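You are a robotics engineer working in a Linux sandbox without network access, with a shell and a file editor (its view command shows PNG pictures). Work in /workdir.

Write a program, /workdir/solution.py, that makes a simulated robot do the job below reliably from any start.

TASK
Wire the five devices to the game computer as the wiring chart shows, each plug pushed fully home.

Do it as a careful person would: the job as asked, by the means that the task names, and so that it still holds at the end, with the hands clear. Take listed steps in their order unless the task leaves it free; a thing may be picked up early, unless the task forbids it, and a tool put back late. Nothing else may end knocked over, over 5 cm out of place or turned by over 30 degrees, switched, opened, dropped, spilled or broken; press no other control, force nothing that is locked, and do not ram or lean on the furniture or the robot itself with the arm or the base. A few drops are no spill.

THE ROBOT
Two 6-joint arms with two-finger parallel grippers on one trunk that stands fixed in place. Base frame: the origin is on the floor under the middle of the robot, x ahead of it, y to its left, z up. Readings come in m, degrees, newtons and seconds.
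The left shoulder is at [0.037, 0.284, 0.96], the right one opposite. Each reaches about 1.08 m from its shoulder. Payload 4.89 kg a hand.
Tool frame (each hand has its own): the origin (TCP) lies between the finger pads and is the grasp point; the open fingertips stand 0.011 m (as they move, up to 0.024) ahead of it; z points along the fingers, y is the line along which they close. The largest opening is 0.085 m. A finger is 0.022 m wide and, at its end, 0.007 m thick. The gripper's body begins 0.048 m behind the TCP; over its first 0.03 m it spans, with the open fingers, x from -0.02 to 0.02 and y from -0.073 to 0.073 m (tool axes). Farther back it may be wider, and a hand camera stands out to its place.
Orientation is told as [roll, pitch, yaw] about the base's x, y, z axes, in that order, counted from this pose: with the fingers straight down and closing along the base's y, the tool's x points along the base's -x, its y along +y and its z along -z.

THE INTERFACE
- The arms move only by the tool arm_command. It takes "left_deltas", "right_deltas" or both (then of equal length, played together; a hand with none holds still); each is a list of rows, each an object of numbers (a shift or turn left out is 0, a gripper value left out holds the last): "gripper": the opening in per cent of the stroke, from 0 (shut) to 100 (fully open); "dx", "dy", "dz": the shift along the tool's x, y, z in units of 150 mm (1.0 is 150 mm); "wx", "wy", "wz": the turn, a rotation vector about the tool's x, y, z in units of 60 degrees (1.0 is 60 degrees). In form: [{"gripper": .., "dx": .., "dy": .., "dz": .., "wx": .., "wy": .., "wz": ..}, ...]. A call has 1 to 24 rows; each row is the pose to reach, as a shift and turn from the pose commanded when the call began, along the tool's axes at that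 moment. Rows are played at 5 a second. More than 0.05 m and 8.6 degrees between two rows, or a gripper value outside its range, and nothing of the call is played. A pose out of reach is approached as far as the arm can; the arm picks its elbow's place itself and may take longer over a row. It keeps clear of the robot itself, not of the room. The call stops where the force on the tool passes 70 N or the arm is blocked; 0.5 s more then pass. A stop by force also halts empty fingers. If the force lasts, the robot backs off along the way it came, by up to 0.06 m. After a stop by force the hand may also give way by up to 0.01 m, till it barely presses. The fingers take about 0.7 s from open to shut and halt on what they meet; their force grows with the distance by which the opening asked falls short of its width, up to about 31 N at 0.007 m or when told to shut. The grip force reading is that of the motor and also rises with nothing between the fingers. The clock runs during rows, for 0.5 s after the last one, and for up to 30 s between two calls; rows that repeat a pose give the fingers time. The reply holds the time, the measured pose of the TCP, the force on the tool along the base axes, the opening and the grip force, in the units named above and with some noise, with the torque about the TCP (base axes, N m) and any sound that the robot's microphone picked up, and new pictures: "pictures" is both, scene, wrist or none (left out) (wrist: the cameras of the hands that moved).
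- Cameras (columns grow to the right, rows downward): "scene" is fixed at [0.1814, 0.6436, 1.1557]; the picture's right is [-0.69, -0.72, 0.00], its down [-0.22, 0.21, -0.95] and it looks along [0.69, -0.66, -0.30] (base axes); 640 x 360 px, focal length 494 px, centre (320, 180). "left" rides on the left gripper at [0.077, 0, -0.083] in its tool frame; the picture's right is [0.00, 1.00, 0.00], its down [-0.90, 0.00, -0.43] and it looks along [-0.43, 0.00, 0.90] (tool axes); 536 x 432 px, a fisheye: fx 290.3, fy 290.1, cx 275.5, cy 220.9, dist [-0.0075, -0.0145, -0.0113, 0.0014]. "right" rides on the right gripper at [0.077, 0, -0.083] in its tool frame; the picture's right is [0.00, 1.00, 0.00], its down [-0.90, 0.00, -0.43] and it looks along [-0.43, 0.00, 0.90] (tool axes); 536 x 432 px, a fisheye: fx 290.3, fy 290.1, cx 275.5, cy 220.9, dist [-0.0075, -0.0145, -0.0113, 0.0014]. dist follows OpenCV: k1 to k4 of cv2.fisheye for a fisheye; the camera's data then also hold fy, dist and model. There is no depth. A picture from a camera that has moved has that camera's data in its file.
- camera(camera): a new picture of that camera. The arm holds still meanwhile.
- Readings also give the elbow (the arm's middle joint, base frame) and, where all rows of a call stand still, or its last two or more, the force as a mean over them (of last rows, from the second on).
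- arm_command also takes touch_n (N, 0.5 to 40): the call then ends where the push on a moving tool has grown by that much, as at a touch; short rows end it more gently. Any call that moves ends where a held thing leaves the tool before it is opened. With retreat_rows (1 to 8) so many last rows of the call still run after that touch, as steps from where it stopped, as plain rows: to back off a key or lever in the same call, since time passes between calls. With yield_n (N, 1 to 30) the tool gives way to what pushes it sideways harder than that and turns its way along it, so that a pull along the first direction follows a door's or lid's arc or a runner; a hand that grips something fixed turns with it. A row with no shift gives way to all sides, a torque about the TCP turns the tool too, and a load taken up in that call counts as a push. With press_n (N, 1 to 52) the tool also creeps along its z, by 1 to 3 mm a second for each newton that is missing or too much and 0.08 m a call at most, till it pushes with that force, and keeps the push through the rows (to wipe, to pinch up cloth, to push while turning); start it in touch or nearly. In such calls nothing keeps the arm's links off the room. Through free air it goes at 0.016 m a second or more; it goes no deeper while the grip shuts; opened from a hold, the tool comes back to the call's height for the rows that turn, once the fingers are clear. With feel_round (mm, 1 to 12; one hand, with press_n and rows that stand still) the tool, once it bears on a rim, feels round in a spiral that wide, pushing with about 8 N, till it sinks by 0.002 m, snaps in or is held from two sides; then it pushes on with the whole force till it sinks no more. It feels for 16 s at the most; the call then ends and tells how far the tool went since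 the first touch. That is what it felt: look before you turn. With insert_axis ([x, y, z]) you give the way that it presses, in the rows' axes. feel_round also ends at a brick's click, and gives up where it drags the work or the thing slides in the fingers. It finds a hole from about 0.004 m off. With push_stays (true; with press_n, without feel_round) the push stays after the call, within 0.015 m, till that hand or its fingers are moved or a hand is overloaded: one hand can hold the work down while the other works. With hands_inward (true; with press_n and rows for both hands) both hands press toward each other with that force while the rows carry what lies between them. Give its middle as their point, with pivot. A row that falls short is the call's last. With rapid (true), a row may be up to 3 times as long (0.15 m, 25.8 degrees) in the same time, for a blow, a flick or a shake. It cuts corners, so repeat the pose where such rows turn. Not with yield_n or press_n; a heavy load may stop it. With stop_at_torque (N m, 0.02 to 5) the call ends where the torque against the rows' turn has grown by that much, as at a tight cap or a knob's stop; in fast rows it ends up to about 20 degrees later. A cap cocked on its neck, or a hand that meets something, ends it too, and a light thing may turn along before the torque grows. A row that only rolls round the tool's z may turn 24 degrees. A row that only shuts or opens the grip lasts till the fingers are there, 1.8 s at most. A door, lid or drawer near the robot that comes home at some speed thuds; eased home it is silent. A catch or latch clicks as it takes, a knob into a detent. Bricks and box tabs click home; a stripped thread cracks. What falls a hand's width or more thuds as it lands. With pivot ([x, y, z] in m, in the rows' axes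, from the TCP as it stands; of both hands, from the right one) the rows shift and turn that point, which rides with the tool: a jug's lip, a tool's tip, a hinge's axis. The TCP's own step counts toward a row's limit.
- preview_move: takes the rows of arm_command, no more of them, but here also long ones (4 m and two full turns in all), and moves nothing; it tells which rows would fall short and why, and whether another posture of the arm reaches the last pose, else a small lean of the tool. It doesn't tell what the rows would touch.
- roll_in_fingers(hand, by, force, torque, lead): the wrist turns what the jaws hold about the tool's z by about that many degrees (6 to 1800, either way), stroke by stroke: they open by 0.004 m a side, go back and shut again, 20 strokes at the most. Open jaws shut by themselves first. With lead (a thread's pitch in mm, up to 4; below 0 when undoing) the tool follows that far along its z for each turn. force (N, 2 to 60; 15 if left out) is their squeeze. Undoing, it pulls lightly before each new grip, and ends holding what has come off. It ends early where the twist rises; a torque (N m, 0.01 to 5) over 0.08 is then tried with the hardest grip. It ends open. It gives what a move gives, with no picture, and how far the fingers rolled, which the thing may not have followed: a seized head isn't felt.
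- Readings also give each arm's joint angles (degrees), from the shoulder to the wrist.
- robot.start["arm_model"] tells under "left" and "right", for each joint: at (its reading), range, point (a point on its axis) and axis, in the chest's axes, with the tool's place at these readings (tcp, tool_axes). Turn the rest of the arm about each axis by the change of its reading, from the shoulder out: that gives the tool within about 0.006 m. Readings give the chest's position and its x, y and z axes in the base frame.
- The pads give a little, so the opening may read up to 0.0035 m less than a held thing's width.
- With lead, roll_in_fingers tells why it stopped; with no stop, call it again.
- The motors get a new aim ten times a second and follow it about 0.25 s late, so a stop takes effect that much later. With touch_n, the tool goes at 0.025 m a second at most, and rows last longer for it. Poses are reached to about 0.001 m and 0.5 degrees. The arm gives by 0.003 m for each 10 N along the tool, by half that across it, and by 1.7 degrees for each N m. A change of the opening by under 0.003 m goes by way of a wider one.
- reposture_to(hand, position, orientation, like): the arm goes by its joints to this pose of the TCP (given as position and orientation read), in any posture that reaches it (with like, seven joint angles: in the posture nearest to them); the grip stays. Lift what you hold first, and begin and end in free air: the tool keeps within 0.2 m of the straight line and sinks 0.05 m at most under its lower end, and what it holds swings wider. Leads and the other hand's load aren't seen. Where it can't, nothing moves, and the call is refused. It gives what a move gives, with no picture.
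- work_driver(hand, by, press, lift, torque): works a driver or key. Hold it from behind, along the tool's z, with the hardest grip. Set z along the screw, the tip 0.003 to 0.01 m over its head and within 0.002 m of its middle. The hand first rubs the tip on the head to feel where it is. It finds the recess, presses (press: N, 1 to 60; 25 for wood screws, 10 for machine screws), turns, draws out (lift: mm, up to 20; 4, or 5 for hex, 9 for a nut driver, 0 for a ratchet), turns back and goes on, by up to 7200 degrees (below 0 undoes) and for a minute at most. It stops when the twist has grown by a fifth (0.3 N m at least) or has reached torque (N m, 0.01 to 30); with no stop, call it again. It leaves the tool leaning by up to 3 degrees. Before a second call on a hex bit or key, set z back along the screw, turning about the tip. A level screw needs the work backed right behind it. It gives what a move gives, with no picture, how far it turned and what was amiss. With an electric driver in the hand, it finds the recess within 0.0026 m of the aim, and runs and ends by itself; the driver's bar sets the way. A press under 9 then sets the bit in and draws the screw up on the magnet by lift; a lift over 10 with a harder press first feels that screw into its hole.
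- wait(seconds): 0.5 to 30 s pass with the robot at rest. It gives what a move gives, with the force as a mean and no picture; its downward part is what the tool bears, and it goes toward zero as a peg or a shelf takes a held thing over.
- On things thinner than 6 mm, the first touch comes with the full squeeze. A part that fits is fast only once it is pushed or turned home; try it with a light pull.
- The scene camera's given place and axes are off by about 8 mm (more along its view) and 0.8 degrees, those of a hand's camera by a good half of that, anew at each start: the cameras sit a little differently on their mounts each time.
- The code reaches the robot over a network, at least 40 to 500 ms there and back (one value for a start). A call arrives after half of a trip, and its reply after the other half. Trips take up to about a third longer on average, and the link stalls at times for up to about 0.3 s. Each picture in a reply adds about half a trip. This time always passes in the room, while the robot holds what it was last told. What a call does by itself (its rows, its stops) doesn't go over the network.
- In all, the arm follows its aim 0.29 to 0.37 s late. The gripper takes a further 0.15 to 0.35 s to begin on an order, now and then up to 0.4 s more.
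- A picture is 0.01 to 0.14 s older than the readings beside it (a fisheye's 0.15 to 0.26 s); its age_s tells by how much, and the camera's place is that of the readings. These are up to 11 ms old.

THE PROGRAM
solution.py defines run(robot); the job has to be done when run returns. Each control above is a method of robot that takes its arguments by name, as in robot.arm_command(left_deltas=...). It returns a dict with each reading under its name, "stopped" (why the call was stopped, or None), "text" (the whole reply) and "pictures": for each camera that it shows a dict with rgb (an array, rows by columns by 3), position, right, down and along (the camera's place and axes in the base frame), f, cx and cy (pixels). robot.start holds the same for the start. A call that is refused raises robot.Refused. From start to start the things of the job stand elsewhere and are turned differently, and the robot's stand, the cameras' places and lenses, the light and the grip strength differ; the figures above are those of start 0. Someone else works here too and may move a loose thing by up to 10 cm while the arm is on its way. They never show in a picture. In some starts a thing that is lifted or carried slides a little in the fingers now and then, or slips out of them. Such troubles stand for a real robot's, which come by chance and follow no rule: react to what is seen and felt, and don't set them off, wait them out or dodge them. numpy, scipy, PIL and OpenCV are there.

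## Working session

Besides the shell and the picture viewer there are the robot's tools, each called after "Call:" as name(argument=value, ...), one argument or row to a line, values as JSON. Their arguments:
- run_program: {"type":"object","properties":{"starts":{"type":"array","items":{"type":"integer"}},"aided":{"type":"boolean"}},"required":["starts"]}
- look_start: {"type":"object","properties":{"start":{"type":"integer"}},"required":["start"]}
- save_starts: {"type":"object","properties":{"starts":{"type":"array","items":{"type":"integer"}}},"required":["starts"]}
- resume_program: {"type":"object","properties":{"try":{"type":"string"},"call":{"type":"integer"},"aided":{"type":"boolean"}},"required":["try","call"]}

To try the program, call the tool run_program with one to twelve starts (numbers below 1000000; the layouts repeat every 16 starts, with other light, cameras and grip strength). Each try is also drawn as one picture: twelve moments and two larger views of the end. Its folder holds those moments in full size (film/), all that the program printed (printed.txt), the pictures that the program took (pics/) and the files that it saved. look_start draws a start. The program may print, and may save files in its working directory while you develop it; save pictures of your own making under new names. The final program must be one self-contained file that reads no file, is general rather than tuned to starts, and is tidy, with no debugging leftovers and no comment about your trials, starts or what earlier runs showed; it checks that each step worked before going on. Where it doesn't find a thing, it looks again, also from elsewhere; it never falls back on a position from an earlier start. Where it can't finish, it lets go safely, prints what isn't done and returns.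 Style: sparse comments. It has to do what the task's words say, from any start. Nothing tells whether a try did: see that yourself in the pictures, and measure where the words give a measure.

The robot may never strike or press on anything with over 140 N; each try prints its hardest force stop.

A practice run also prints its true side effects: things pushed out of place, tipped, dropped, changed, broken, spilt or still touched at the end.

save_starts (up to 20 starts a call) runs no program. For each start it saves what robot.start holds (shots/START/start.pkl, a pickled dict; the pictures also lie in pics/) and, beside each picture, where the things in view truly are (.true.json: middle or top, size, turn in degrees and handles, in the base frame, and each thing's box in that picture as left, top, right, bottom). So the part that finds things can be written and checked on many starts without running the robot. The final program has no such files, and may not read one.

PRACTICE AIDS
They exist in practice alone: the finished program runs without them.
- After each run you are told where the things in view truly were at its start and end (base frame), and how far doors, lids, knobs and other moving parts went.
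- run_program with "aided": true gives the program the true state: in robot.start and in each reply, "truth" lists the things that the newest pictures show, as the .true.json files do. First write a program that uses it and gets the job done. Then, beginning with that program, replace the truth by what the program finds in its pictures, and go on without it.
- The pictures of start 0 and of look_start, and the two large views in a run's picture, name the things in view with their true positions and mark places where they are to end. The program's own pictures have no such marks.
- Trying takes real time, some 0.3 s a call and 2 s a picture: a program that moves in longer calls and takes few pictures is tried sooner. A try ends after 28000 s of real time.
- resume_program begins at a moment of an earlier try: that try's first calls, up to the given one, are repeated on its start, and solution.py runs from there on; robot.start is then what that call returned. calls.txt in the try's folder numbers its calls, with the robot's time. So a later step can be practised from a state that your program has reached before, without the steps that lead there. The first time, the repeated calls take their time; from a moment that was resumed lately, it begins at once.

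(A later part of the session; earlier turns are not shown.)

```bash
cd /workdir; cat src/d_rig.py src/e_plan.py
```

```text
CAMERA_PLACE = np.array([0.077, 0.0, -0.083])
CAMERA_LOOK = unit(np.array([-0.4325, 0.0, 0.9016]))
STROKE = 0.085


class Mishap(Exception):
    """A step did not go as planned."""


@dataclass
class Pose:
    place: np.ndarray
    axes: np.ndarray

    def shifted(self, by):
        return Pose(self.place + by, self.axes)

    def to_base(self, points):
        return self.place + points @ self.axes.T

    def angles(self):
        return Rotation.from_matrix(self.axes @ FINGERS_DOWN).as_euler("xyz")

    @staticmethod
    def from_angles(place, angles):
        return Pose(np.array(place, float), Rotation.from_euler("xyz", angles).as_matrix() @ FINGERS_DOWN)

    @staticmethod
    def looking_at(target, distance, axes):
        return Pose(target - axes @ (CAMERA_PLACE + distance * CAMERA_LOOK), axes)


def steps_between(start, goal, step):
    swing = np.linalg.norm(goal.angles() - start.angles())
    return max(np.linalg.norm(goal.place - start.place) / step, swing / np.radians(7.0))


def between(start, goal, count):
    """Poses from start to goal; going by angles, the wrist never turns across its stop."""
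    a, b = start.angles(), goal.angles()
    return [Pose.from_angles(start.place + (goal.place - start.place) * s, a + (b - a) * s)
            for s in np.arange(1, count + 1) / count]


def row(start, goal):
    shift = start.axes.T @ (goal.place - start.place) / 0.15
    swing = rotvec(start.axes.T @ goal.axes) / np.radians(60.0)
    return dict(zip(("dx", "dy", "dz", "wx", "wy", "wz"), map(float, np.r_[shift, swing])))


class Rig:
    """The two arms, moved by poses in the base frame."""

    def __init__(self, robot):
        self.robot = robot
        self.state = dict(robot.start)
        self.mounts = {hand: np.zeros(6) for hand in HANDS}
        self.aim = {hand: self.pose(hand) for hand in HANDS}

    def pose(self, hand):
        return Pose.from_angles(self.state[hand + "_position"], np.radians(self.state[hand + "_orientation"]))

    def width(self, hand):
        return self.state[hand + "_grip_width"]

    def play(self, paths, opening=None, look=False, **options):
        """One call through the given poses; returns its reply."""
        grip = {} if opening is None else {"gripper": float(np.clip(100 * opening / STROKE, 0, 100))}
        rows = {hand + "_deltas": [{**row(self.aim[hand], pose), **grip} for pose in path]
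                for hand, path in paths.items()}
        reply = self.robot.arm_command(**rows, **options, pictures="wrist" if look else "none")
        self.state.update(reply)
        for hand, path in paths.items():
            now = self.pose(hand)
            astray = reply["stopped"] or "press_n" in options or steps_between(now, path[-1], 0.02) > 0.4
            log('   call', '%.1f' % reply['time'], hand, len(path), 'err', mm(now.place - path[-1].place), dg(rotvec(now.axes @ path[-1].axes.T)), 'F', reply[hand + '_force'], 'w', mm(self.width(hand)), options, reply['stopped'] or '', [l for l in reply['text'].splitlines() if l.startswith('heard') or 'first touch' in l or 'short' in l] or '')  #D
            # Rows count from the commanded pose, which is not told; the readings keep our copy true.
            self.aim[hand] = now if astray else between(path[-1], now, 5)[0]
        return reply

    def follow(self, paths, opening=None, look=False):
        """Goes through the poses, which must be in free air; returns the views, if asked for."""
        count = max(len(path) for path in paths.values()) + (3 if look else 0)
        paths = {hand: path + path[-1:] * (count - len(path)) for hand, path in paths.items()}
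        cuts = np.linspace(0, count, -(-count // 24) + 1).astype(int)
        for first, last in zip(cuts, cuts[1:]):
            reply = self.play({h: path[first:last] for h, path in paths.items()}, opening, look and last == count)
            if reply["stopped"]:
                raise Mishap(reply["stopped"])
            if any(steps_between(self.pose(h), path[last - 1], 0.02) > 0.6 for h, path in paths.items()):
                raise Mishap("the arm fell short of its aim")
        return {hand: View(hand, reply["pictures"][hand], self.mounts[hand]) for hand in paths} if look else {}

    def route(self, hand, goals, step=0.035):
        path, start = [], self.aim[hand]
        for goal in goals:
            path += between(start, goal, int(steps_between(start, goal, step)) + 1)
            start = goal
        return path

    def go(self, hand, *goals, opening=None, look=False, step=0.035):
        return self.follow({hand: self.route(hand, goals, step)}, opening, look).get(hand)

    def look(self, hand):
        return View(hand, self.robot.camera(camera=hand)["pictures"][hand], self.mounts[hand])

    def grip(self, hand, opening):
        self.play({hand: [self.aim[hand]]}, opening)



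    def lower(self, hand, goal):
        """Comes down gently to goal; returns by how much a touch kept it from there."""
        self.play({hand: self.route(hand, [goal], 0.01)}, touch_n=14)
        return self.pose(hand).place[2] - goal.place[2]

    def press(self, hand, way, force, **options):
        """Pushes along way; tells whether something snapped in."""
        reply = self.play({hand: [self.aim[hand]] * 10}, press_n=force,
                          insert_axis=(way @ self.aim[hand].axes).tolist(), **options)
        heard = [line for line in reply["text"].splitlines() if line.startswith("heard")]
        return any("snap" in line or "click" in line for line in heard)


SOCKET_HEIGHT = 36.5 * MM
FINGER_END = 24 * MM
FINGER_HALF = 11 * MM
FINGERTIP = np.array([0.0, 0.0, FINGER_END])
CORD_LENGTH = 0.35
CORD_RADIUS = 2 * MM
SAFE_HEIGHT = 0.19
# Width and height in mm of the case round each socket.
CASES = {("green", "device"): (70, 116), ("red", "device"): (50, 118), ("yellow", "device"): (100, 102),
         ("purple", "device"): (116, 136), ("blue", "device"): (118, 106), ("yellow", "computer"): (250, 76)}


@functools.lru_cache(maxsize=None)
def gripper_outline(opening_mm):
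    half = opening_mm / 2
    knuckle = 64 + half / 4.5
    profile = np.array([(11, half + 7, 0), (11, half + 13, 6), (11, half + 13, 38), (14, half + 31, 47),
                        (17, knuckle, 90), (17, knuckle, 102), (20, 43, 108)])
    side = np.vstack([np.linspace(a, b, 4)[:3] for a, b in zip(profile, profile[1:])] + [[(11, half, 0), (20, 20, 72)]])
    points = [side * (sx, sy, 1) for sx in (-1, 1) for sy in (-1, 1)]
    points += [ring(h, 39, 12)[:, [1, 2, 0]] for h in (125, 150, 185)]
    points += [list(itertools.product((-56, -38, 62, 82, 100), (-18, 0, 18), (108, 125, 145)))]
    return np.vstack(points) * (MM, MM, -MM) + FINGERTIP


def gripper_points(opening):
    """Points on the hand's outside, in tool axes."""
    return gripper_outline(round(opening / MM))


def arm_strain(hand, pose):
    """How far the arm is stretched or its wrist wound at this pose; over 1 is out of reach."""
    side = SIDES[hand]
    wrist = pose.place - 0.242 * pose.axes[:, 2] - (0.06, 0.42 * side, 0.96)
    span = np.hypot(*wrist[:2])
    if span < 0.3:
        return 2.0
    across = heading(np.arctan2(wrist[1], wrist[0]) + side * np.arcsin(0.134 / span) + np.pi / 2)
    back = unit(np.cross(across, pose.axes[:, 2]))
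    stretch = np.linalg.norm(wrist + side * 0.134 * across + 0.1 * back)
    wound = abs(np.arctan2(-pose.axes[1, 0], -pose.axes[0, 0]) - np.arctan2(-back[1], -back[0]))
    return max(stretch / 0.805, wound / np.radians(165))


class Bench:
    """The table and the row of cases, as the sockets place them, and the plugs seated so far."""

    def __init__(self, sockets):
        self.sockets = sockets.places
        self.yaw = sockets.yaw
        self.inward = heading(self.yaw)
        self.axes = np.array([-self.inward, heading(self.yaw + np.pi / 2), UP]).T
        self.table = np.mean([p[2] for p in self.sockets.values()]) - SOCKET_HEIGHT
        self.origin = np.r_[self.sockets["yellow", "computer"][:2], self.table]
        self.left = {name: self.local(place)[1] for name, place in self.sockets.items()}
        self.cases = [((-0.2, self.left[name] - width * MM / 2, -0.1), (0.0, self.left[name] + width * MM / 2, height * MM))
                      for name, (width, height) in CASES.items()]
        self.seated = set()

    def local(self, points):
        """Distance before the sockets' face, to the left along it, and above the table."""
        return (points - self.origin) @ self.axes

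    def spot(self, before, left, above):
        return self.origin + self.axes @ (before, left, above)

    def clearance(self, points):
        """The least distance of these points from the cases, the seated plugs and the chart behind."""
        halves = {name: KINDS[name[0]].width * MM / 2 for name in self.seated}
        boxes = np.array(self.cases + [((0.0, self.left[name] - half, -0.1), (0.042, self.left[name] + half, 0.044))
                                       for name, half in halves.items()])
        local = self.local(points)
        local = local[local[:, 0] < local[:, 0].min() + 0.1, None]
        out = np.maximum(boxes[:, 0] - local, local - boxes[:, 1])
        distance = np.linalg.norm(np.maximum(out, 0.0), axis=-1) + np.minimum(out.max(axis=-1), 0.0)
        return min(distance.min(), local[..., 0].min() + 0.14)

    def in_the_open(self, points, margin=0.0):
        """Which points lie before the row of cases or beside its ends."""
        before, left, _ = self.local(points).T
        ends = np.array(self.cases)[..., 1]
        return (before > margin) | ((before > -0.13) & ((left < ends.min() - margin) | (left > ends.max() + margin)))

    def home(self, name, out=0.0):
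        """The plug as it sits in this socket."""
        middle = self.sockets[name] - self.inward * (KINDS[name[0]].body / 2 * MM + out)
        return Plug(name[0], middle, turn(UP * self.yaw))

    def before_socket(self, held, name, gap, pitch=0.0):
        """The tool pose that sets the held plug in line with the socket, its tip this far off."""
        axes = turn(UP * self.yaw) @ turn([0.0, pitch, 0.0]) @ held.axes.T
        return Pose(self.sockets[name] - self.inward * gap - axes @ held.tip, axes)

    def can_insert(self, hand, held, name):
        if held.axes[0, 0] > -0.5 or held.axes[1, 1] < 0.9:
            return False
        # The wrist gives toward the case as it pushes.
        pose = self.before_socket(held, name, -held.kind.tip * MM, np.radians(5))
        clear = self.clearance(pose.to_base(gripper_points(held.kind.width * MM + 10 * MM)))
        return clear > 2 * MM and arm_strain(hand, pose) < 1.0

    def open_sockets(self, colour):
        return sorted((name for name in self.sockets if name[0] == colour and name not in self.seated), key=self.left.get)

    def tether(self, colour):
        """Where the cord leaves this lead's seated plug, or None."""
        names = [name for name in self.seated if name[0] == colour]
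        return self.sockets[names[0]] - self.inward * 0.05 if names else None

    def loose_plugs(self, view, colour):
        homes = [view.onto_plane(view.project(self.home(name).middle), self.spot(0, 0, 6 * MM), UP)
                 for name in self.seated if name[0] == colour]
        plugs = [read_plug(view, colour, blob, self.table) for blob in plug_blobs(view, colour, self.table)
                 if np.linalg.norm(blob - view.frame()[0]) < 0.5 and self.in_the_open(blob)
                 and all(np.linalg.norm(blob - home) > 0.018 for home in homes)]
        return [plug for plug in plugs if plug.score > 0.5]

    def standing_out(self, view, name):
        """How far the plug in this socket is from fully home, or None if the socket is empty."""
        kind, own = KINDS[name[0]], view.mask(name[0]) > 0
        rear = self.home(name, kind.body / 2 * MM).body_points()
        pixels = np.argwhere(np.ones(own.shape, bool))[:, ::-1]
        return None

    def lead_points(self, view, mask):
        """The mask's pixels as points on the table, thinned to one for each 5 mm."""
        pixels = np.argwhere(mask)[:, ::-1]
        pixels = pixels[view.rays(pixels)[:, 2] < -0.5]
        points = view.onto_plane(pixels, self.spot(0, 0, CORD_RADIUS), UP)
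        points = points[self.in_the_open(points, 8 * MM)]
        _, cell, count = np.unique(np.round(points[:, :2] / (5 * MM)) @ (1e4, 1), return_inverse=True, return_counts=True)
        sums = np.stack([np.bincount(cell, column, len(count)) for column in points.T], axis=1)
        return (sums / count[:, None])[count > 1]


def along_cord(points, start):
    """How far each point of a cord is from start along the cord, across short hidden stretches."""
    nodes = np.vstack([start, points])[:, :2]
    gaps = np.linalg.norm(nodes[:, None] - nodes, axis=-1) + 1e-6
    return dijkstra(np.where(gaps < 0.06, gaps * np.maximum(gaps / 0.02, 1.0), 0.0), indices=0)[1:]


def cord_end(bench, views, colour, other_end):
    """A stand-in for a plug that is hidden or off the table: where its cord is last seen, and the view."""
    points, view = max(((bench.lead_points(view, view.mask(colour)), view) for view in views), key=lambda p: len(p[0]))
    if len(points) < 15:
        return None
    start = np.median(points, axis=0) if other_end is None else other_end
    way = np.nan_to_num(along_cord(points, points[np.argmin(np.linalg.norm(points - start, axis=1))]), posinf=0.0)
    end, near_end = points[np.argmax(way)], points[np.argmin(abs(way - way.max() + 0.03))]
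    return lying_plug(colour, end, np.arctan2(*(end - near_end)[1::-1]), 0.0, bench.table), view


def own_pixels(view, plug):
    """The pixels that the plug itself fills, less those of other leads that lie across it."""
    own = np.zeros(view.labels.shape, np.uint8)
    for part in (plug.body_points(), plug.tip_points(), plug.boot_points()):
        cv2.fillConvexPoly(own, np.round(plug.hull(view, part)).astype(np.int32), 1)
    return cv2.dilate(own, np.ones((5, 5), np.uint8)) > view.foreign(plug.colour)


def mess_image(view, ignore):
    """How much each pixel is in the way: another lead fully, something grey a little."""
    mess = np.select([view.labels == BARE, view.labels == OTHER], [0.0, 0.15], 1.0)
    return np.where(ignore, 0.0, mess).astype(np.float32)


def mess_over(view, mess, start, yaw, along, across):
    """The mean mess on a grid that lies on the table from start along the heading yaw."""
    grid = np.stack(np.meshgrid(along, across, np.array([3, 12]) * MM), axis=-1).reshape(1, -1, 3)
    pixels = view.project(start + grid @ np.array([heading(yaw), heading(yaw + np.pi / 2), UP]))
    return np.where(view.shows(pixels), view.sample(pixels, mess), 0.1).mean()


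@dataclass
class Grasp:
    hand: str
    pose: Pose
    opening: float
    cost: float
    fit_to_insert: bool = False


def fingertip_pose(heel, yaw, lean):
    """The pose that puts the fingertips' rear edge over heel, and their lowest edge at its height."""
    axes = leaning(yaw, lean)
    return Pose(heel + UP * max(0.0, -2 * FINGER_HALF * np.sin(lean)) - axes @ (FINGER_HALF, 0.0, FINGER_END), axes)


def finger_mess(view, mess, heel, yaw, opening):
    """The cost of what would come between the fingers, or under them."""
    along = np.linspace(-1, 23, 9) * MM
    beside = opening / 2 + np.array([1, 3, 5, 7, 9]) * MM
    between_pads = mess_over(view, mess, heel, yaw, along, np.linspace(-0.5, 0.5, 13) * opening)
    return 120 * max(0.0, between_pads - 0.005) + 25 * mess_over(view, mess, heel, yaw, along, np.r_[beside, -beside])


def room_cost(bench, pose, opening):
    """The cost of coming down this near the cases; infinite where the hand has no room."""
    clear = bench.clearance(pose.to_base(gripper_points(opening)))
    return max(0.0, 1 - clear / (10 * MM)) if clear > 4 * MM else np.inf


def easiest_hand(pose, hands):
    """(cost, hand) of the arm that reaches pose best; the cost is infinite if none does."""
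    strain, hand = min(((max(arm_strain(h, pose), arm_strain(h, pose.shifted(UP * 0.12))), h) for h in hands),
                       default=(np.inf, None))
    return 10 * max(0.0, strain - 0.95) if strain < 1.0 else np.inf, hand


def squared(held):
    """The plug, in tool axes, as the closing pads will centre and square it, taken as lying flat."""
    forward = unit(held.axes[:, 0] * (1, 0, 1))
    across = np.array([0.0, -np.sign(forward[0]), 0.0])
    return replace(held, middle=held.middle * (1, 0, 1), axes=np.array([forward, across, np.cross(forward, across)]).T)


def plug_grasp(bench, view, plug, name, hands=HANDS):
    """The best way to take a plug by its sides: if it can be, one that serves to plug it in at name."""
    best, mess = None, mess_image(view, own_pixels(view, plug))
    width = np.ptp(plug.body_points() @ plug.axes.T @ heading(plug.yaw + np.pi / 2))
    floor = max(bench.table, plug.middle[2] - rest_height(plug) - 1.5 * MM) + 0.3 * MM
    middle = np.r_[plug.middle[:2], floor]
    nose = 30 * mess_over(view, mess, middle, plug.yaw, np.linspace(8, 22, 6) * MM, np.linspace(-0.5, 0.5, 5) * width)

    def awkwardness(flip, skew, lean, gap, back):
        return nose + 1.5 * bool(flip) + abs(skew) / 20 + abs(lean - 13) / 20 + (13 - gap) / 12 + abs(back - 15) / 10

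    options = itertools.product((0, 180), (0, -12, 12, -24, 24), (13, 19, 25, 32, 4, -12), (13, 7), (15, 19, 9))
    for cost, flip, skew, lean, gap, back in sorted((awkwardness(*option), *option) for option in options):
        if best is not None and cost >= best.cost:
            break
        yaw, skew = wrap(plug.yaw + np.radians(flip + skew)), np.radians(abs(skew))
        heel = middle - heading(yaw) * back * MM
        pose = fingertip_pose(heel, yaw, np.radians(lean))
        opening = width / np.cos(skew) + (gap + 2 * max(back - 2, 11) * np.tan(skew)) * MM
        cost += room_cost(bench, pose, opening)
        if cost < np.inf:
            cost += finger_mess(view, mess, heel, yaw, opening)
        if cost >= (np.inf if best is None else best.cost):
            continue
        held = squared(plug.seen_from(pose))
        reach, hand = easiest_hand(pose, [h for h in hands if name is not None and bench.can_insert(h, held, name)])
        fit = reach < np.inf
        if not fit:
            reach, hand = easiest_hand(pose, hands)
            reach += 0.0 if name is None else 4.0
        if cost + reach < (np.inf if best is None else best.cost):
            best = Grasp(hand, pose, opening, cost + reach, fit)
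    return best


def cord_grasp(bench, view, plug, failed, hands=HANDS):
    """The best place to take a plug's cord near it; failed lists places where that went wrong."""
    cord = bench.lead_points(view, view.mask(plug.colour))
    if not len(cord):
        return None
    ways = along_cord(cord, cord[np.argmin(np.linalg.norm(cord - plug.middle, axis=1))])
    mess = mess_image(view, cv2.dilate(view.mask(plug.colour), np.ones((3, 3), np.uint8)) > 0)
    best, opening, last = None, 0.02, 0.03
    for way, point in zip(np.sort(ways), cord[np.argsort(ways)]):
        near = cord[np.linalg.norm(cord - point, axis=1) < 0.013]
        if not last + 0.008 < way < 0.28 or len(near) < 4:
            continue
        spread, directions = np.linalg.eigh(np.cov(near[:, :2].T))
        if spread[0] > (2.2 * MM) ** 2 or spread[1] < (4.5 * MM) ** 2:
            continue
        last, point = way, near.mean(axis=0) - UP * (CORD_RADIUS - 0.3 * MM)
        base = 12 * way + 60 * max(0.0, bench.local(point)[0] - 0.19)
        base += sum(2.0 for place in failed if np.linalg.norm((place - point)[:2]) < 0.025)
        for lean, skew, flip in itertools.product((3, 15, 28), (0, -20, 20), (0, 180)):
            yaw = wrap(np.arctan2(*directions[::-1, 1]) + np.radians(flip + skew))
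            cost = base + abs(skew) / 25 + lean / 30 + abs(yaw) / 6
            heel = point - heading(yaw) * (10 if lean < 10 else 3) * MM
            if best is None or cost < best.cost:
                pose = fingertip_pose(heel, yaw, np.radians(lean))
                reach, hand = easiest_hand(pose, hands)
                cost += reach + room_cost(bench, pose, opening) + finger_mess(view, mess, heel, yaw, opening)
                if cost < (np.inf if best is None else best.cost):
                    best = Grasp(hand, pose, opening, cost)
    return best


def cover_cost(bench, plug, name, others):
    """How badly the lead's cord would lie over the other loose plugs, once plug is in this socket."""
    before, left = bench.local(plug.middle)[0], bench.left[name]
    side = np.sign(bench.left[name[0], "device" if name[1] == "computer" else "computer"] - left)
    corners = np.array([(0.02, left), (0.075, left + 0.015 * side), (max(before, 0.09), left + 0.12 * side)])
    line = np.vstack([np.linspace(a, b, 12) for a, b in zip(corners, corners[1:])])
    gaps = [np.linalg.norm(line - bench.local(other.middle)[:2], axis=1).min() for other in others]
    return 8 * np.clip(1 - np.array(gaps) / 0.055, 0.0, 1.0).sum()


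def spot_cost(bench, obstacles, middles, headings):
    """How ill each of these places suits a plug that is to be picked up from there."""
    crowding = np.clip((0.045 - obstacles.query(middles[:, :2])[0]) / 0.035, 0.0, 1.0)
    before, facing = bench.local(middles)[:, 0], headings @ bench.inward
    needed = 0.075 - 0.035 * np.maximum(facing, 0.0)
    return (8 * crowding ** 2 + 150 * np.maximum(needed - before, 0.0) + 40 * np.maximum(before - 0.15, 0.0)
            + 3 * np.maximum(-facing, 0.0))


def towed(start, trailer, length, goals):
    """Where a thing on a cord of this length ends when its other end goes from start to each goal."""
    trailers = np.tile(trailer, (len(goals), 1))
    for share in np.linspace(0, 1, 30):
        leads = start + (goals - start) * share
        trailers = leads + unit(trailers - leads) * np.minimum(np.linalg.norm(trailers - leads, axis=1), length)[:, None]
    return trailers


def set_down(bench, views, hand, pose, held, stuck):
    """(cost, pose) of the best place to put down what is held at pose: a plug, the stuck plug's lead, or both."""
    colour, start = (held or stuck).colour, pose.to_base(FINGERTIP)
    obstacles = cKDTree(np.vstack(
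        [bench.lead_points(view, view.foreign(colour)) for view in views] + [bench.origin]
        + [bench.sockets[name] - bench.inward * out for name in bench.seated for out in (0.02, 0.04, 0.06)])[:, :2])
    shifts = np.array(list(itertools.product(np.arange(-0.3, 0.121, 0.01), np.arange(-0.21, 0.211, 0.01), [0.0])))
    goals, cord = start + shifts, CORD_LENGTH
    cost = 8 * np.linalg.norm(shifts, axis=1) + 60 * np.maximum(bench.local(goals)[:, 0] - 0.16, 0.0)
    if held is not None:
        cost += spot_cost(bench, obstacles, goals, pose.axes @ held.axes[:, 0])
    else:
        cost += obstacles.query(goals[:, :2])[0] < 0.025
    if stuck is not None:
        length = 1.04 * np.linalg.norm(stuck.middle - start)
        ends = towed(start, stuck.middle, length, goals)
        # On a short piece of cord the plug rides along more than it trails.
        ends += np.clip(1.2 - length / 0.08, 0.0, 1.0) * (stuck.middle + shifts - ends)
        cost += spot_cost(bench, obstacles, ends, unit(ends - goals))
        cost += 20 * (np.linalg.norm(ends - stuck.middle, axis=1) < 0.03)
        cord -= length + 0.02
    fixed = bench.tether(colour)
    if fixed is not None:
        cost += 100 * (np.linalg.norm(goals - fixed, axis=1) > max(0.9 * cord, np.linalg.norm(start - fixed)))
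    for k in np.argsort(cost):
        goal = pose.shifted(shifts[k])
        if arm_strain(hand, goal) < 0.98 and bench.clearance(goal.to_base(gripper_points(0.035))) > 8 * MM:
            return cost[k], goal
    return np.inf, pose


def way_across(bench, start, goal, points):
    """The shortest way from start to goal on which these points of the tool keep off the cases."""
    def room(poses):
        return min(bench.clearance(pose.to_base(points)) for pose in poses)

    needed = min(12 * MM, room([start, goal]) - 1 * MM)
    line = [start] + between(start, goal, 4)
    ways = [[goal]] + [[Pose(line[along].place - bench.inward * out, line[turned].axes), goal]
                       for out in (0.02, 0.04, 0.07, 0.1, 0.14, 0.2) for along in (2, 1, 0) for turned in (2, 0, 4)]
    for way in ways:
        if room([p for a, b in zip([start] + way, way) for p in between(a, b, 16)]) >= needed:
            return way
    high = bench.table + SAFE_HEIGHT
    return [pose.shifted(UP * (high - pose.place[2])) for pose in (start, goal)] + [goal]
```

```bash
cd /workdir; cat src/f_job.py src/dbg.py lib.py common.py t11.py t9.py
```

```text
HOVER = 0.07
CARRY = 0.06
STAND_OFF = 0.03
SIDES = dict(zip(HANDS, (1, -1)))
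MOST_STEPS = 45


def find_sockets(rig):
    """Finds the sockets, then looks at them from several sides to true up the hand cameras."""
    sockets, views = Sockets(rig.mounts), []
    for ahead, height, lean in ((0.70, 0.96, 20), (0.63, 1.0, 25), (0.74, 1.02, 10)):
        for middle in (0.155, -0.145):
            poses = {hand: Pose(np.array([ahead, middle + 0.175 * side, height]), leaning(0.0, np.radians(lean)))
                     for hand, side in SIDES.items()}
            views += rig.follow({hand: rig.route(hand, [poses[hand]]) for hand in HANDS}, look=True).values()
        if sockets.identify(views):
            break
    else:
        raise Mishap("the ten sockets were not all found")
    middle = sockets.places["yellow", "computer"]
    for yaw, lean in np.radians([(45, 15), (0, 45), (-45, 15), (0, 0)]):
        poses = {hand: Pose.looking_at(middle + (-0.03, 0.05 + 0.17 * side, 0.0), 0.27, leaning(yaw, lean))
                 for hand, side in SIDES.items()}
        for view in rig.follow({hand: rig.route(hand, [poses[hand]]) for hand in HANDS}, look=True).values():
            sockets.note(view, 10 * MM)
        sockets.adjust()
    log('mounts', [mm(m) for m in rig.mounts.values()], 'yc', mm(sockets.places['yellow', 'computer']), 'yaw', dg(sockets.yaw), len(sockets.sightings), 'rms', np.sqrt(np.mean([(v.project(sockets.places[n]) - u) ** 2 for v, n, u in sockets.sightings])))  #D
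    return sockets


@dataclass
class Step:
    """One thing to do: plug in, or move a plug or its cord so that a plug comes free."""
    cost: float
    grasp: Grasp
    plug: Plug
    socket: tuple = None
    by_cord: bool = False
    stuck: Plug = None


class Job:
    def __init__(self, rig, sockets):
        self.rig, self.bench = rig, Bench(sockets)
        self.views = []
        self.tried = []

    def risen(self, hand):
        aim = self.rig.aim[hand]
        return aim.shifted(UP * max(0.0, self.bench.table + SAFE_HEIGHT - aim.place[2]))

    def parked(self, hand):
        return Pose(self.bench.spot(0.28, 0.45 * SIDES[hand], 0.3), leaning(self.bench.yaw, 0.0))

    def look_over(self, before, apart):
        axes = leaning(self.bench.yaw, np.radians(5))
        goals = {hand: Pose(self.bench.spot(before, apart * side, 0.3) - axes @ CAMERA_PLACE, axes)
                 for hand, side in SIDES.items()}
        paths = {hand: self.rig.route(hand, [self.risen(hand), goals[hand]]) for hand in HANDS}
        return list(self.rig.follow(paths, STROKE, look=True).values())

    def survey(self):
        """The loose plugs of each colour, each with the view that shows it best."""
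        self.views, seen = [], {colour: [] for colour in COLOURS}
        for before, apart in ((0.22, 0.22), (0.14, 0.38), (0.3, 0.17)):
            views = self.look_over(before, apart)
            self.views += views
            loose = {}
            for colour, sightings in seen.items():
                wanted = len(self.bench.open_sockets(colour))
                if wanted:
                    sightings += [(plug, view) for view in views for plug in self.bench.loose_plugs(view, colour)]
                    loose[colour] = distinct(sightings)[:wanted]
            if all(sum(p.score > 0.6 for p, _ in found) == len(self.bench.open_sockets(c)) for c, found in loose.items()):
                break
        log('loose', {c: [(mm(self.bench.local(p.middle)[:2]), dg(p.yaw), round(float(p.score), 2), 'side' * int(abs(p.axes[2, 2]) < .7)) for p, _ in f] for c, f in loose.items()})  #D
        return loose

    def tries_at(self, place):
        return sum(np.linalg.norm((place - other)[:2]) < 0.025 for other in self.tried)

    def steps_for(self, plug, view, mate):
        """The ways to get on with one loose plug; mate is its lead's other loose plug and view."""
        bench, colour = self.bench, plug.colour
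        names = sorted(bench.open_sockets(colour), key=lambda name: bench.local(bench.sockets[name])[1])
        rival = bench.local(mate[0].middle)[1] if mate else np.mean([bench.local(bench.sockets[n])[1] for n in names])
        name = names[-1] if bench.local(plug.middle)[1] > rival else names[0]
        grasp = plug_grasp(bench, view, plug, name)
        doubt = 10 * max(0.0, 0.75 - plug.score)
        steps = []
        if grasp is not None:
            cost = grasp.cost + doubt + 3 * self.tries_at(plug.middle)
            steps.append(Step(cost + 8 * bench.local(plug.middle)[0] + 1.5 * (name[1] == "device"), grasp, plug, name))
            if grasp.fit_to_insert and cost < 3:
                return steps
        # A plug against the cases is freed first, before other leads come to lie over it.
        walled = grasp is None or not grasp.fit_to_insert
        base = doubt + (-15 if walled else 4)
        if walled and steps:
            steps[0].cost += base + set_down(bench, self.views, grasp.hand, grasp.pose, colour, True)[0]
        tows = [(cord_grasp(bench, view, plug, self.tried), plug, True)]
        if mate:
            tows.append((plug_grasp(bench, mate[1], mate[0], None), mate[0], False))
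        for grasp, taken, by_cord in tows:
            if grasp is not None:
                cost = set_down(bench, self.views, grasp.hand, grasp.pose, colour, not by_cord, plug)[0]
                cost += grasp.cost + (0 if by_cord else 1 + 3 * self.tries_at(taken.middle))
                steps.append(Step(base + cost, grasp, taken, None, by_cord, plug))
        return steps

    def next_step(self):
        steps = []
        for found in self.survey().values():
            for k, (plug, view) in enumerate(found):
                steps += self.steps_for(plug, view, found[1 - k] if len(found) == 2 else None)
        for s in sorted(steps, key=lambda s: s.cost)[:5]: log('  option %.1f' % s.cost, '%.1f' % s.grasp.cost, s.plug.colour, mm(self.bench.local(s.grasp.pose.place)[:2]), dg(s.grasp.pose.angles()), s.grasp.hand, s.socket, 'fit' * s.grasp.fit_to_insert, 'cord' * s.by_cord, 'tow' * (s.stuck is not None))  #D
        return min(steps, key=lambda step: step.cost, default=None)

    def hover(self, step):
        """Goes over the grasp and plans it anew from there, as the lead may have been moved."""
        rig, bench, hand = self.rig, self.bench, step.grasp.hand
        idle = HANDS[1 - HANDS.index(hand)]
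        for _ in range(4):
            over = step.grasp.pose.shifted(UP * HOVER)
            high = over.shifted(UP * (bench.table + SAFE_HEIGHT - over.place[2]))
            if steps_between(rig.aim[idle], self.parked(idle), 0.02) > 1:
                rig.follow({hand: rig.route(hand, [high]), idle: rig.route(idle, [self.parked(idle)])})
            start = rig.aim[hand]
            way = way_across(bench, start, over, gripper_points(0.05)) if start.place[2] < high.place[2] - 0.02 else [over]
            view = rig.go(hand, *way, opening=max(step.grasp.opening, 0.03), look=True)
            near = [plug for plug in bench.loose_plugs(view, step.plug.colour)
                    if np.linalg.norm(plug.middle - step.plug.middle) < 0.12]
            plug = max(near, key=lambda p: p.score - 3 * np.linalg.norm(p.middle - step.plug.middle), default=None)
            if plug is not None:
                plug = fit_plug([view], plug, lying_prior(bench.table, plug, 2.0), (3, 2, 2))
                draw(view, plug, 'hover')  #D
            elif not step.by_cord:
                raise Mishap("the plug is not where it was seen")
            plug = plug or step.plug
            grasp = (cord_grasp(bench, view, plug, self.tried, [hand]) if step.by_cord
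                     else plug_grasp(bench, view, plug, step.socket, [hand]))
            if grasp is None:
                raise Mishap("there is no room for the hand")
            log('hover', mm(bench.local(plug.middle)), dg(plug.yaw), 'pitch', dg(plug.axes[2, 0]), '%.2f' % plug.score, 'grasp %.1f' % grasp.cost, mm(bench.local(grasp.pose.place)), dg(grasp.pose.angles()), mm(grasp.opening), grasp.fit_to_insert)  #D
            step = replace(step, grasp=grasp, plug=plug, stuck=plug if step.by_cord else step.stuck)
            if np.linalg.norm(grasp.pose.place + UP * HOVER - over.place) < 0.03:
                return step
        raise Mishap("the lead does not stay put")

    def take(self, step):
        """Comes down on the grasp and shuts; returns the plug in tool axes, if it is a plug."""
        rig, grasp, hand = self.rig, step.grasp, step.grasp.hand
        over = grasp.pose.shifted(UP * HOVER)
        way = way_across(self.bench, rig.aim[hand], over, gripper_points(grasp.opening))
        rig.go(hand, *way, grasp.pose.shifted(UP * 0.02), opening=grasp.opening, step=0.02)
        if rig.lower(hand, grasp.pose) > 4.5 * MM:
            raise Mishap("a finger came down on something")
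        before = rig.pose(hand)
        rig.grip(hand, 0.0)
        if step.by_cord:
            if not 1 * MM < rig.width(hand) < 6 * MM:
                raise Mishap("the fingers did not close on one cord")
            return None
        expected = squared(step.plug.seen_from(before))
        if not -3.0 * MM < rig.width(hand) - np.ptp(expected.body_points() @ expected.axes[1]) < 2.5 * MM:
            raise Mishap("the fingers did not close on the plug alone")
        return self.read_held(hand, rig.look(hand), expected, (3.0, 0.7, 0.5), (1.0, 2.0, 1.0), 1.5)

    def read_held(self, hand, view, held, shift_mm, turn_degrees, fringe):
        pose = self.rig.pose(hand)
        expected = held.carried_by(pose)
        plug = fit_plug([view], expected, near_prior(expected, shift_mm, turn_degrees, fringe), (12, 7, 5, 3, 2, 2))
        draw(view, plug, 'held')  #D
        log('held', mm(plug.seen_from(pose).middle), 'moved', mm((plug.middle - expected.middle) @ expected.axes), dg(rotvec(plug.axes @ expected.axes.T) @ expected.axes), 'fringe %.2f score %.2f' % (plug.fringe, plug.score))  #D
        if plug.score < 0.4:
            raise Mishap("the plug is not seen in the fingers")
        return plug.seen_from(pose)

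    def carry(self, hand, goal, held=None, look=False):
        """Lifts what is held, takes it low over the table and brings it to goal from above."""
        rig, bench = self.rig, self.bench
        level = bench.table + FINGER_END + CARRY
        start, end = (pose.shifted(UP * max(0.0, level - pose.place[2])) for pose in (rig.aim[hand], goal))
        points = gripper_points(rig.width(hand))
        if held is not None:
            points = np.vstack([points, held.tip])
        return rig.go(hand, start, *way_across(bench, start, end, points), goal, look=look, step=0.02)

    def plug_in(self, hand, held, name):
        """Brings the held plug to its socket and pushes it in until it clicks."""
        rig, bench = self.rig, self.bench
        view = self.carry(hand, bench.before_socket(held, name, STAND_OFF), held, look=True)
        for spiral in (3, 5, 8):
            held = self.read_held(hand, view, held, (3.0, 0.5, 1.5), (1.0, 5.0, 1.5), 0.2)
            if not bench.can_insert(hand, held, name):
                break
            rig.go(hand, bench.before_socket(held, name, 4 * MM), step=0.007)
            log('tip', mm(bench.local(rig.pose(hand).to_base(held.tip)) - bench.local(bench.sockets[name])))  #D
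            clicked = rig.press(hand, bench.inward, 20, feel_round=spiral)
            depth = (rig.pose(hand).to_base(held.tip) - bench.sockets[name]) @ bench.inward
            log('tip', mm(bench.local(rig.pose(hand).to_base(held.tip)) - bench.local(bench.sockets[name])), clicked)  #D
            if clicked or (depth > 3 * MM and rig.press(hand, bench.inward, 35)):
                bench.seated.add(name)
                self.release(hand)
                return
            back = rig.aim[hand].shifted(-bench.inward * (max(depth, 0.0) + 8 * MM))
            view = rig.go(hand, back, bench.before_socket(held, name, STAND_OFF), step=0.007, look=True)
        raise Mishap("the plug did not click in")

    def release(self, hand):
        rig = self.rig
        rig.grip(hand, rig.width(hand) + 10 * MM)
        rig.go(hand, rig.aim[hand].shifted(UP * 0.04), step=0.015)

    def put_down(self, hand, step, held=None):
        """Lays what is held on a free part of the table."""
        rig, bench = self.rig, self.bench
        now = rig.aim[hand]
        low = now.shifted(UP * (bench.table + 1 * MM - now.to_base(gripper_points(0.02))[:, 2].min()))
        cost, goal = set_down(bench, self.views, hand, low, step.plug.colour, not step.by_cord, step.stuck)
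        log('put down %.1f' % cost, mm(bench.local(goal.place)))  #D
        self.carry(hand, goal.shifted(UP * 0.02), held)
        rig.lower(hand, goal)
        self.release(hand)

    def let_go(self, hand, step):
        """Frees the hand after a mishap, without letting anything fall."""
        rig = self.rig
        if rig.width(hand) > 1 * MM and rig.state[hand + "_grip_force"] > 5:
            if rig.aim[hand].place[2] > self.bench.table + FINGER_END + 0.015:
                try:
                    return self.put_down(hand, step)
                except Mishap:
                    pass
        self.release(hand)

    def do(self, step):
        hand = step.grasp.hand
        log('STEP', step.plug.colour, step.socket, hand)  #D
        try:
            step = self.hover(step)
            held = self.take(step)
            if step.socket is not None and self.bench.can_insert(hand, held, step.socket):
                self.plug_in(hand, held, step.socket)
                return
            self.put_down(hand, step, held)
        except Mishap as mishap:
            print(f"{step.plug.colour} lead: {mishap}")
            log('MISHAP', mishap)  #D
            self.let_go(hand, step)
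        self.tried.append(step.grasp.pose.to_base(np.array([0.0, 0.0, FINGER_END])))

    def wire(self):
        for _ in range(MOST_STEPS):
            if len(self.bench.seated) == len(self.bench.sockets):
                break
            step = self.next_step()
            if step is None:
                break
            self.do(step)
        self.look_over(0.22, 0.22)  #D
        self.look_over(0.10, 0.22)  #D


def distinct(sightings):
    """One sighting for each plug, the surest first."""
    kept = []
    for plug, view in sorted(sightings, key=lambda s: np.linalg.norm(s[0].middle - s[1].frame()[0]) / 2 - s[0].score):
        if all(np.linalg.norm(plug.middle - other.middle) > 0.025 for other, _ in kept):
            kept.append((plug, view))
    return kept


def run(robot):
    rig = Rig(robot)
    job = Job(rig, find_sockets(rig))
    job.wire()
    print("seated", len(job.bench.seated))
import sys, time, pickle
_LOG = open('out.txt', 'w', buffering=1)
def log(*a): print(*a, file=_LOG)
def mm(x): return np.round(np.asarray(x) * 1000, 1).tolist()
def dg(x): return np.round(np.degrees(x), 1).tolist()
_N = [0]
def draw(v, pl, name, scale=4, r=60):
    c = np.clip(v.project(pl.middle), 0, 535); x0, y0 = int(c[0]) - r, int(c[1]) - r
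    im = cv2.getRectSubPix(np.clip(v.rgb, 0, 255).astype(np.uint8)[:, :, ::-1].copy(), (2 * r + 1, 2 * r + 1), (x0 + r, min(y0 + r, 431)))
    im = cv2.resize(im, None, fx=scale, fy=scale, interpolation=cv2.INTER_CUBIC)
    f = lambda u: np.round((np.asarray(u).reshape(-1, 2) - (x0, y0) + .5) * scale - .5).astype(np.int32)
    rim, n = silhouette(v, pl)
    for u in f(outline_pixels(v, pl, rim, n)): cv2.circle(im, tuple(u.tolist()), 1, (255, 255, 255), -1)
    for u in f(edge_marks(v, pl, 2)[2]): cv2.circle(im, tuple(u.tolist()), 1, (0, 0, 0), -1)
    for P in (pl.boot_points(), pl.tip_points()): cv2.polylines(im, [f(pl.hull(v, P))], True, (255, 255, 0), 1)
    cv2.putText(im, '%.2f' % pl.score, (3, 30), 0, .5, (255, 255, 255), 1)
    _N[0] += 1
    cv2.imwrite('d%03d_%s.png' % (_N[0], name), im)


import os,sys,time
from common import *
for f in 'a_base b_sockets c_plugs d_rig e_plan f_job'.split():
    exec(compile(open(f'/workdir/src/{f}.py').read(),f'src/{f}.py','exec'))
def log(*a): print(*a)
def mm(x): return np.round(np.asarray(x) * 1000, 1).tolist()
def dg(x): return np.round(np.degrees(x), 1).tolist()
def draw(*a,**k): pass
def calib(run,n=12):
    mounts={h:np.zeros(6) for h in HANDS}
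    P=pics(run); V=[View(h,p,mounts[h]) for h,p in P]
    for v,(h,p) in zip(V,P): v.name=p['name']
    S=Sockets(mounts); assert S.identify(V[:4])
    for k in range(4,min(n,len(V)),2):
        for v in V[k:k+2]: S.note(v,10*MM)
        S.adjust()
    return V,S
import pickle,cv2,numpy as np,json,glob
def truth(s):
    T={}
    for c in ['scene','left','right']:
        for t in json.load(open(f'shots/{s%16}/pics/000_{c}.true.json'))['things']:
            if 'plug' in t['name']: T[(t['name'].split()[0],tuple(t['centre']))]=t
    return T
def pics(run,first=False):
    out=[]
    for f in sorted(glob.glob(f'runs/{run}/pics/*.png')):
        if 'scene' in f or (not first and '/000_' in f): continue
        p={k:(np.array(v) if isinstance(v,list) else v) for k,v in json.load(open(f[:-3]+'json')).items()}
        p['rgb']=cv2.imread(f)[:,:,::-1].copy(); p['name']=f.split('/')[-1][:-4]
        out.append((p['name'].split('_')[1],p))
    return out
from lib import *
from mont import mont
pal=np.array([KINDS[c].rgb for c in COLOURS]+[(255,255,255),(0,0,0)],np.uint8)
def load(run,name):
    f=f'runs/{run}/pics/{name}'
    p={k:(np.array(v) if isinstance(v,list) else v) for k,v in json.load(open(f+'.json')).items()}
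    p['rgb']=cv2.imread(f+'.png')[:,:,::-1].copy()
    return View(name.split('_')[1],p,np.zeros(6))
if __name__=='__main__':
    ims=[]
    for a in sys.argv[1:]:
        v=load(*a.split('/'))
        ims.append(pal[v.labels][:300,:,::-1].copy())
    mont(ims,'v/a.png',2,1.6)
from lib import *
for run in ['006_start0']+[f'004_start{s}' for s in [1,4,6,9,13]]:
    t=time.time(); V,S=calib(run); print(run,mm(S.places['yellow','computer']),len(S.sightings),'%.1fs'%(time.time()-t))
    job=Job(None,S); job.look_over=lambda *a: V[:4]
    t=time.time(); s=job.next_step(); print('%.1fs'%(time.time()-t))
    if s.stuck is not None or not s.grasp.fit_to_insert:
        c,g=set_down(job.bench,job.views,s.grasp.hand,s.grasp.pose,s.plug.colour,not s.by_cord,s.stuck); print('down',c,mm(job.bench.local(g.place)))
```

```bash
cd /workdir; ls runs/007_start16/pics | grep png | tail -12 | tr '\n' ' '; echo; ls runs/007_start20/pics | grep png | tail -12 | tr '\n' ' '; echo; ls runs/007_start16 | grep -v '^d0\|^d1'; cat mont.py; sed -n 1,60p runs/007_start16/out.txt | cut -c1-260
```

```text
236_left.png 237_left.png 243_left.png 243_right.png 244_left.png 244_right.png 245_left.png 245_right.png 246_left.png 246_right.png 247_left.png 247_right.png 
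250_left.png 251_left.png 257_left.png 257_right.png 258_left.png 258_right.png 259_left.png 259_right.png 260_left.png 260_right.png 261_left.png 261_right.png 
calls.txt
film
film.png
out.txt
pics
printed.txt
solution.py
import sys,cv2,numpy as np
def mont(fs,out,cols=3,scale=1,crop=None):
    ims=[]
    for f in fs:
        im=cv2.imread(f) if isinstance(f,str) else f
        if crop: im=im[crop[1]:crop[3],crop[0]:crop[2]]
        im=cv2.resize(im,None,fx=scale,fy=scale,interpolation=cv2.INTER_CUBIC if scale>1 else cv2.INTER_AREA)
        if isinstance(f,str): cv2.putText(im,f.split('/')[-1][:-4],(5,15),0,.5,(0,0,255),1)
        ims.append(im)
    h=max(i.shape[0] for i in ims);w=max(i.shape[1] for i in ims)
    ims=[cv2.copyMakeBorder(i,0,h-i.shape[0],0,w-i.shape[1],0) for i in ims]
    while len(ims)%cols: ims.append(0*ims[0])
    cv2.imwrite(out,np.vstack([np.hstack(ims[i:i+cols]) for i in range(0,len(ims),cols)]))
if __name__=='__main__':
    mont(sys.argv[4:],sys.argv[1],int(sys.argv[2]),float(sys.argv[3]))
   call 3.4 left 12 err [0.0, -0.3, -0.8] [0.2, 0.1, -0.1] F [-0.2, 0.3, 0.8] w 85.4 {}  
   call 3.4 right 12 err [0.2, -0.5, 0.0] [0.1, 0.0, 0.2] F [-0.6, -0.3, 0.7] w 85.4 {}  
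   call 7.7 left 12 err [0.6, -0.5, 1.3] [-0.3, -0.0, -0.0] F [0.4, -0.7, -0.2] w 85.4 {}  
   call 7.7 right 12 err [-0.4, -0.4, 1.2] [0.1, 0.0, 0.2] F [-0.6, 0.4, -0.1] w 85.4 {}  
   call 12.2 left 10 err [-0.6, 0.4, 0.6] [0.3, -0.0, -0.1] F [-0.2, 0.0, 0.0] w 85.4 {}  
   call 12.2 right 10 err [-0.3, -1.0, -0.1] [0.1, 0.1, -0.3] F [-0.6, 0.2, -0.2] w 85.4 {}  
   call 16.5 left 11 err [-0.1, -0.0, -0.4] [0.1, -0.1, 0.2] F [0.3, -0.3, -0.4] w 85.4 {}  
   call 16.5 right 11 err [-0.3, 0.7, -0.3] [-0.1, -0.2, -0.1] F [0.6, -0.2, -0.1] w 85.4 {}  
   call 20.8 left 11 err [0.5, 0.3, 0.2] [-0.3, 0.1, 0.1] F [0.3, 0.4, -0.1] w 85.4 {}  
   call 20.8 right 11 err [0.5, -1.1, 0.4] [-0.1, -0.1, 0.1] F [0.2, -0.2, 0.5] w 85.4 {}  
   call 24.8 left 10 err [0.2, -0.0, 0.2] [-0.1, 0.2, 0.0] F [-0.6, -0.2, 0.0] w 85.4 {}  
   call 24.8 right 10 err [0.2, 0.4, -0.2] [-0.1, 0.2, 0.1] F [0.4, 0.4, -0.4] w 85.4 {}  
mounts [[4.2, 2.4, 6.0, -2.8, 8.2, 3.6], [-6.1, 3.8, 2.4, -8.1, 6.6, -4.4]] yc [889.4, -69.9, 776.4] yaw -0.0 62 rms 0.14064674444929723
   call 28.5 left 8 err [-0.4, 0.2, -0.0] [-0.1, -0.1, 0.0] F [-0.2, -0.1, -0.8] w 85.4 {}  
   call 28.5 right 8 err [0.6, 0.3, -0.4] [-0.1, 0.1, 0.1] F [-0.4, -0.8, 0.2] w 85.4 {}  
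loose {'green': [([36.6, 92.4], -89.9, 0.9, ''), ([11.9, 464.4], 83.6, 0.85, '')], 'red': [([85.7, 439.0], 87.6, 0.88, ''), ([104.9, 67.6], -92.0, 0.85, '')], 'yellow': [([190.7, 350.8], 93.2, 0.92, ''), ([164.1, -20.7], -85.8, 0.94, '')], 'purple': [([77.5, -
  option -11.4 1.9 purple [30.4, -394.1] [-0.0, -28.0, 87.9] right None  cord tow
  option -10.9 2.4 green [54.6, 225.5] [0.0, -28.0, -54.1] left None  cord tow
  option -8.8 0.0 purple [76.5, -62.5] [0.0, -12.0, 97.5] right None   tow
  option -7.7 4.2 purple [23.5, -427.5] [-0.0, 12.0, -75.8] right ('purple', 'device')   
  option -7.6 0.6 green [14.2, 457.5] [0.0, -12.0, 71.6] left None   tow
STEP purple None right
   call 40.1 right 13 err [-0.8, 0.3, -0.1] [-0.0, 0.0, -0.2] F [0.6, -0.9, -0.7] w 85.4 {}  
   call 40.1 left 13 err [0.5, -0.8, -0.1] [0.0, 0.1, -0.1] F [0.0, -0.2, -0.1] w 85.4 {}  
   call 42.5 right 6 err [4.0, -2.4, 27.4] [0.4, -4.1, -0.1] F [-2.8, 1.8, 51.6] w 31.9 {}  
MISHAP the arm fell short of its aim
   call 44.9 right 1 err [-5.4, 1.2, -27.2] [-0.4, 4.0, 0.0] F [-5.8, -1.9, 0.9] w 41.9 {}  
   call 46.7 right 3 err [1.5, 1.2, -0.5] [0.0, 0.1, 0.0] F [0.5, 0.5, 0.3] w 41.9 {}  
   call 51.5 left 18 err [0.5, 0.4, -0.3] [-0.1, -0.0, 0.1] F [-0.4, -0.2, -0.3] w 85.4 {}  
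   call 51.5 right 18 err [0.7, 1.0, -0.4] [-0.0, -0.0, -0.1] F [0.9, 0.0, 0.5] w 85.3 {}  
loose {'green': [([36.7, 92.2], -97.0, 0.87, ''), ([11.7, 463.6], 91.7, 0.83, '')], 'red': [([105.0, 67.3], -90.8, 0.85, ''), ([85.7, 438.5], 88.4, 0.85, '')], 'yellow': [([190.7, 350.4], 93.5, 0.93, ''), ([164.2, -20.9], -86.1, 0.94, '')], 'purple': [([77.5, 
  option -13.4 0.6 blue [118.1, -100.0] [0.0, -3.0, 71.0] right None  cord tow
  option -12.3 0.0 blue [104.7, -423.6] [0.0, -12.0, -82.4] right None   tow
  option -11.1 2.2 purple [60.3, -292.8] [0.0, -3.0, -55.4] right None  cord tow
  option -10.9 2.5 green [56.9, 229.0] [0.0, -28.0, -57.5] left None  cord tow
  option -10.4 3.0 blue [121.0, -67.7] [-0.0, -12.0, 92.7] right ('blue', 'computer')   
STEP blue None right
   call 64.4 right 11 err [1.1, 1.1, 0.5] [0.0, 0.1, -0.1] F [-0.6, 0.6, 0.0] w 85.3 {}  
   call 64.4 left 11 err [0.4, -0.6, 0.1] [-0.0, -0.1, 0.0] F [0.2, 0.6, -0.1] w 85.4 {}  
   call 66.9 right 6 err [0.7, 0.5, 1.0] [0.1, 0.3, -0.1] F [0.1, 0.7, 0.4] w 30.5 {}  
hover [122.0, -58.8, 6.8] 92.1 pitch -0.6 1.00 grasp 0.6 [117.9, -93.9, 24.8] [0.0, -3.0, 80.5] 20.0 False
   call 70.0 right 5 err [0.8, 0.9, -0.1] [-0.1, 0.0, 0.0] F [-0.1, 0.1, 0.2] w 20.4 {}  
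   call 72.0 right 2 err [0.5, 0.5, 0.5] [-0.1, 0.0, 0.0] F [0.2, 0.1, 0.2] w 20.4 {'touch_n': 14}  
   call 73.9 right 1 err [0.3, 0.4, 0.3] [-0.1, 0.0, -0.1] F [0.5, -0.7, -0.4] w 5.7 {}  
put down 0.9 [147.7, -123.8, 25.5]
   call 77.0 right 8 err [1.1, -0.7, -0.3] [-0.1, 0.0, 0.0] F [0.4, 0.5, -0.6] w 5.7 {}  
   call 78.9 right 2 err [0.3, -0.2, -0.1] [-0.1, 0.0, 0.0] F [1.1, 0.7, -0.3] w 5.7 {'touch_n': 14}  
   call 80.9 right 1 err [0.2, -0.2, -0.1] [-0.1, 0.0, 0.0] F [0.3, -0.2, -0.1] w 15.9 {}  
   call 82.7 right 3 err [0.4, -0.1, -0.2] [-0.0, 0.0, 0.0] F [0.3, -0.4, -0.3] w 15.9 {}  
   call 87.8 left 19 err [-0.2, 0.6, -1.0] [0.2, -0.2, 0.1] F [1.0, 0.5, -0.6] w 85.4 {}  
   call 87.8 right 19 err [-0.4, -0.1, -0.4] [0.0, -0.2, 0.1] F [-0.2, -0.2, 0.4] w 85.2 {}  
loose {'green': [([36.9, 92.4], -93.6, 0.9, ''), ([12.1, 463.8], 91.9, 0.83, '')], 'red': [([105.1, 67.5], -90.7, 0.84, ''), ([86.0, 438.7], 87.3, 0.85, '')], 'yellow': [([190.9, 350.7], 93.8, 0.93, ''), ([164.4, -20.7], -85.9, 0.94, '')], 'purple': [([77.3, -
  option -13.3 0.7 blue [101.7, -414.3] [0.0, -3.0, 83.4] right None  cord tow
  option -11.0 2.1 purple [62.1, -290.0] [0.0, -3.0, -57.2] right None  cord tow
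  option -10.9 2.4 green [54.1, 224.4] [0.0, -28.0, -54.6] left None  cord tow
  option -9.1 0.0 blue [139.4, -91.5] [0.0, -12.0, 79.2] right None   tow
  option -9.0 3.0 blue [102.2, -442.0] [0.0, -12.0, -89.3] right ('blue', 'device')   
STEP blue None right
   call 102.1 right 12 err [-0.1, -0.5, -0.3] [0.3, -0.0, 0.0] F [0.7, 0.2, -0.3] w 85.2 {}  
   call 102.1 left 12 err [-0.7, 0.3, -0.1] [-0.1, 0.1, 0.0] F [-0.3, 0.5, -0.2] w 85.4 {}  
```

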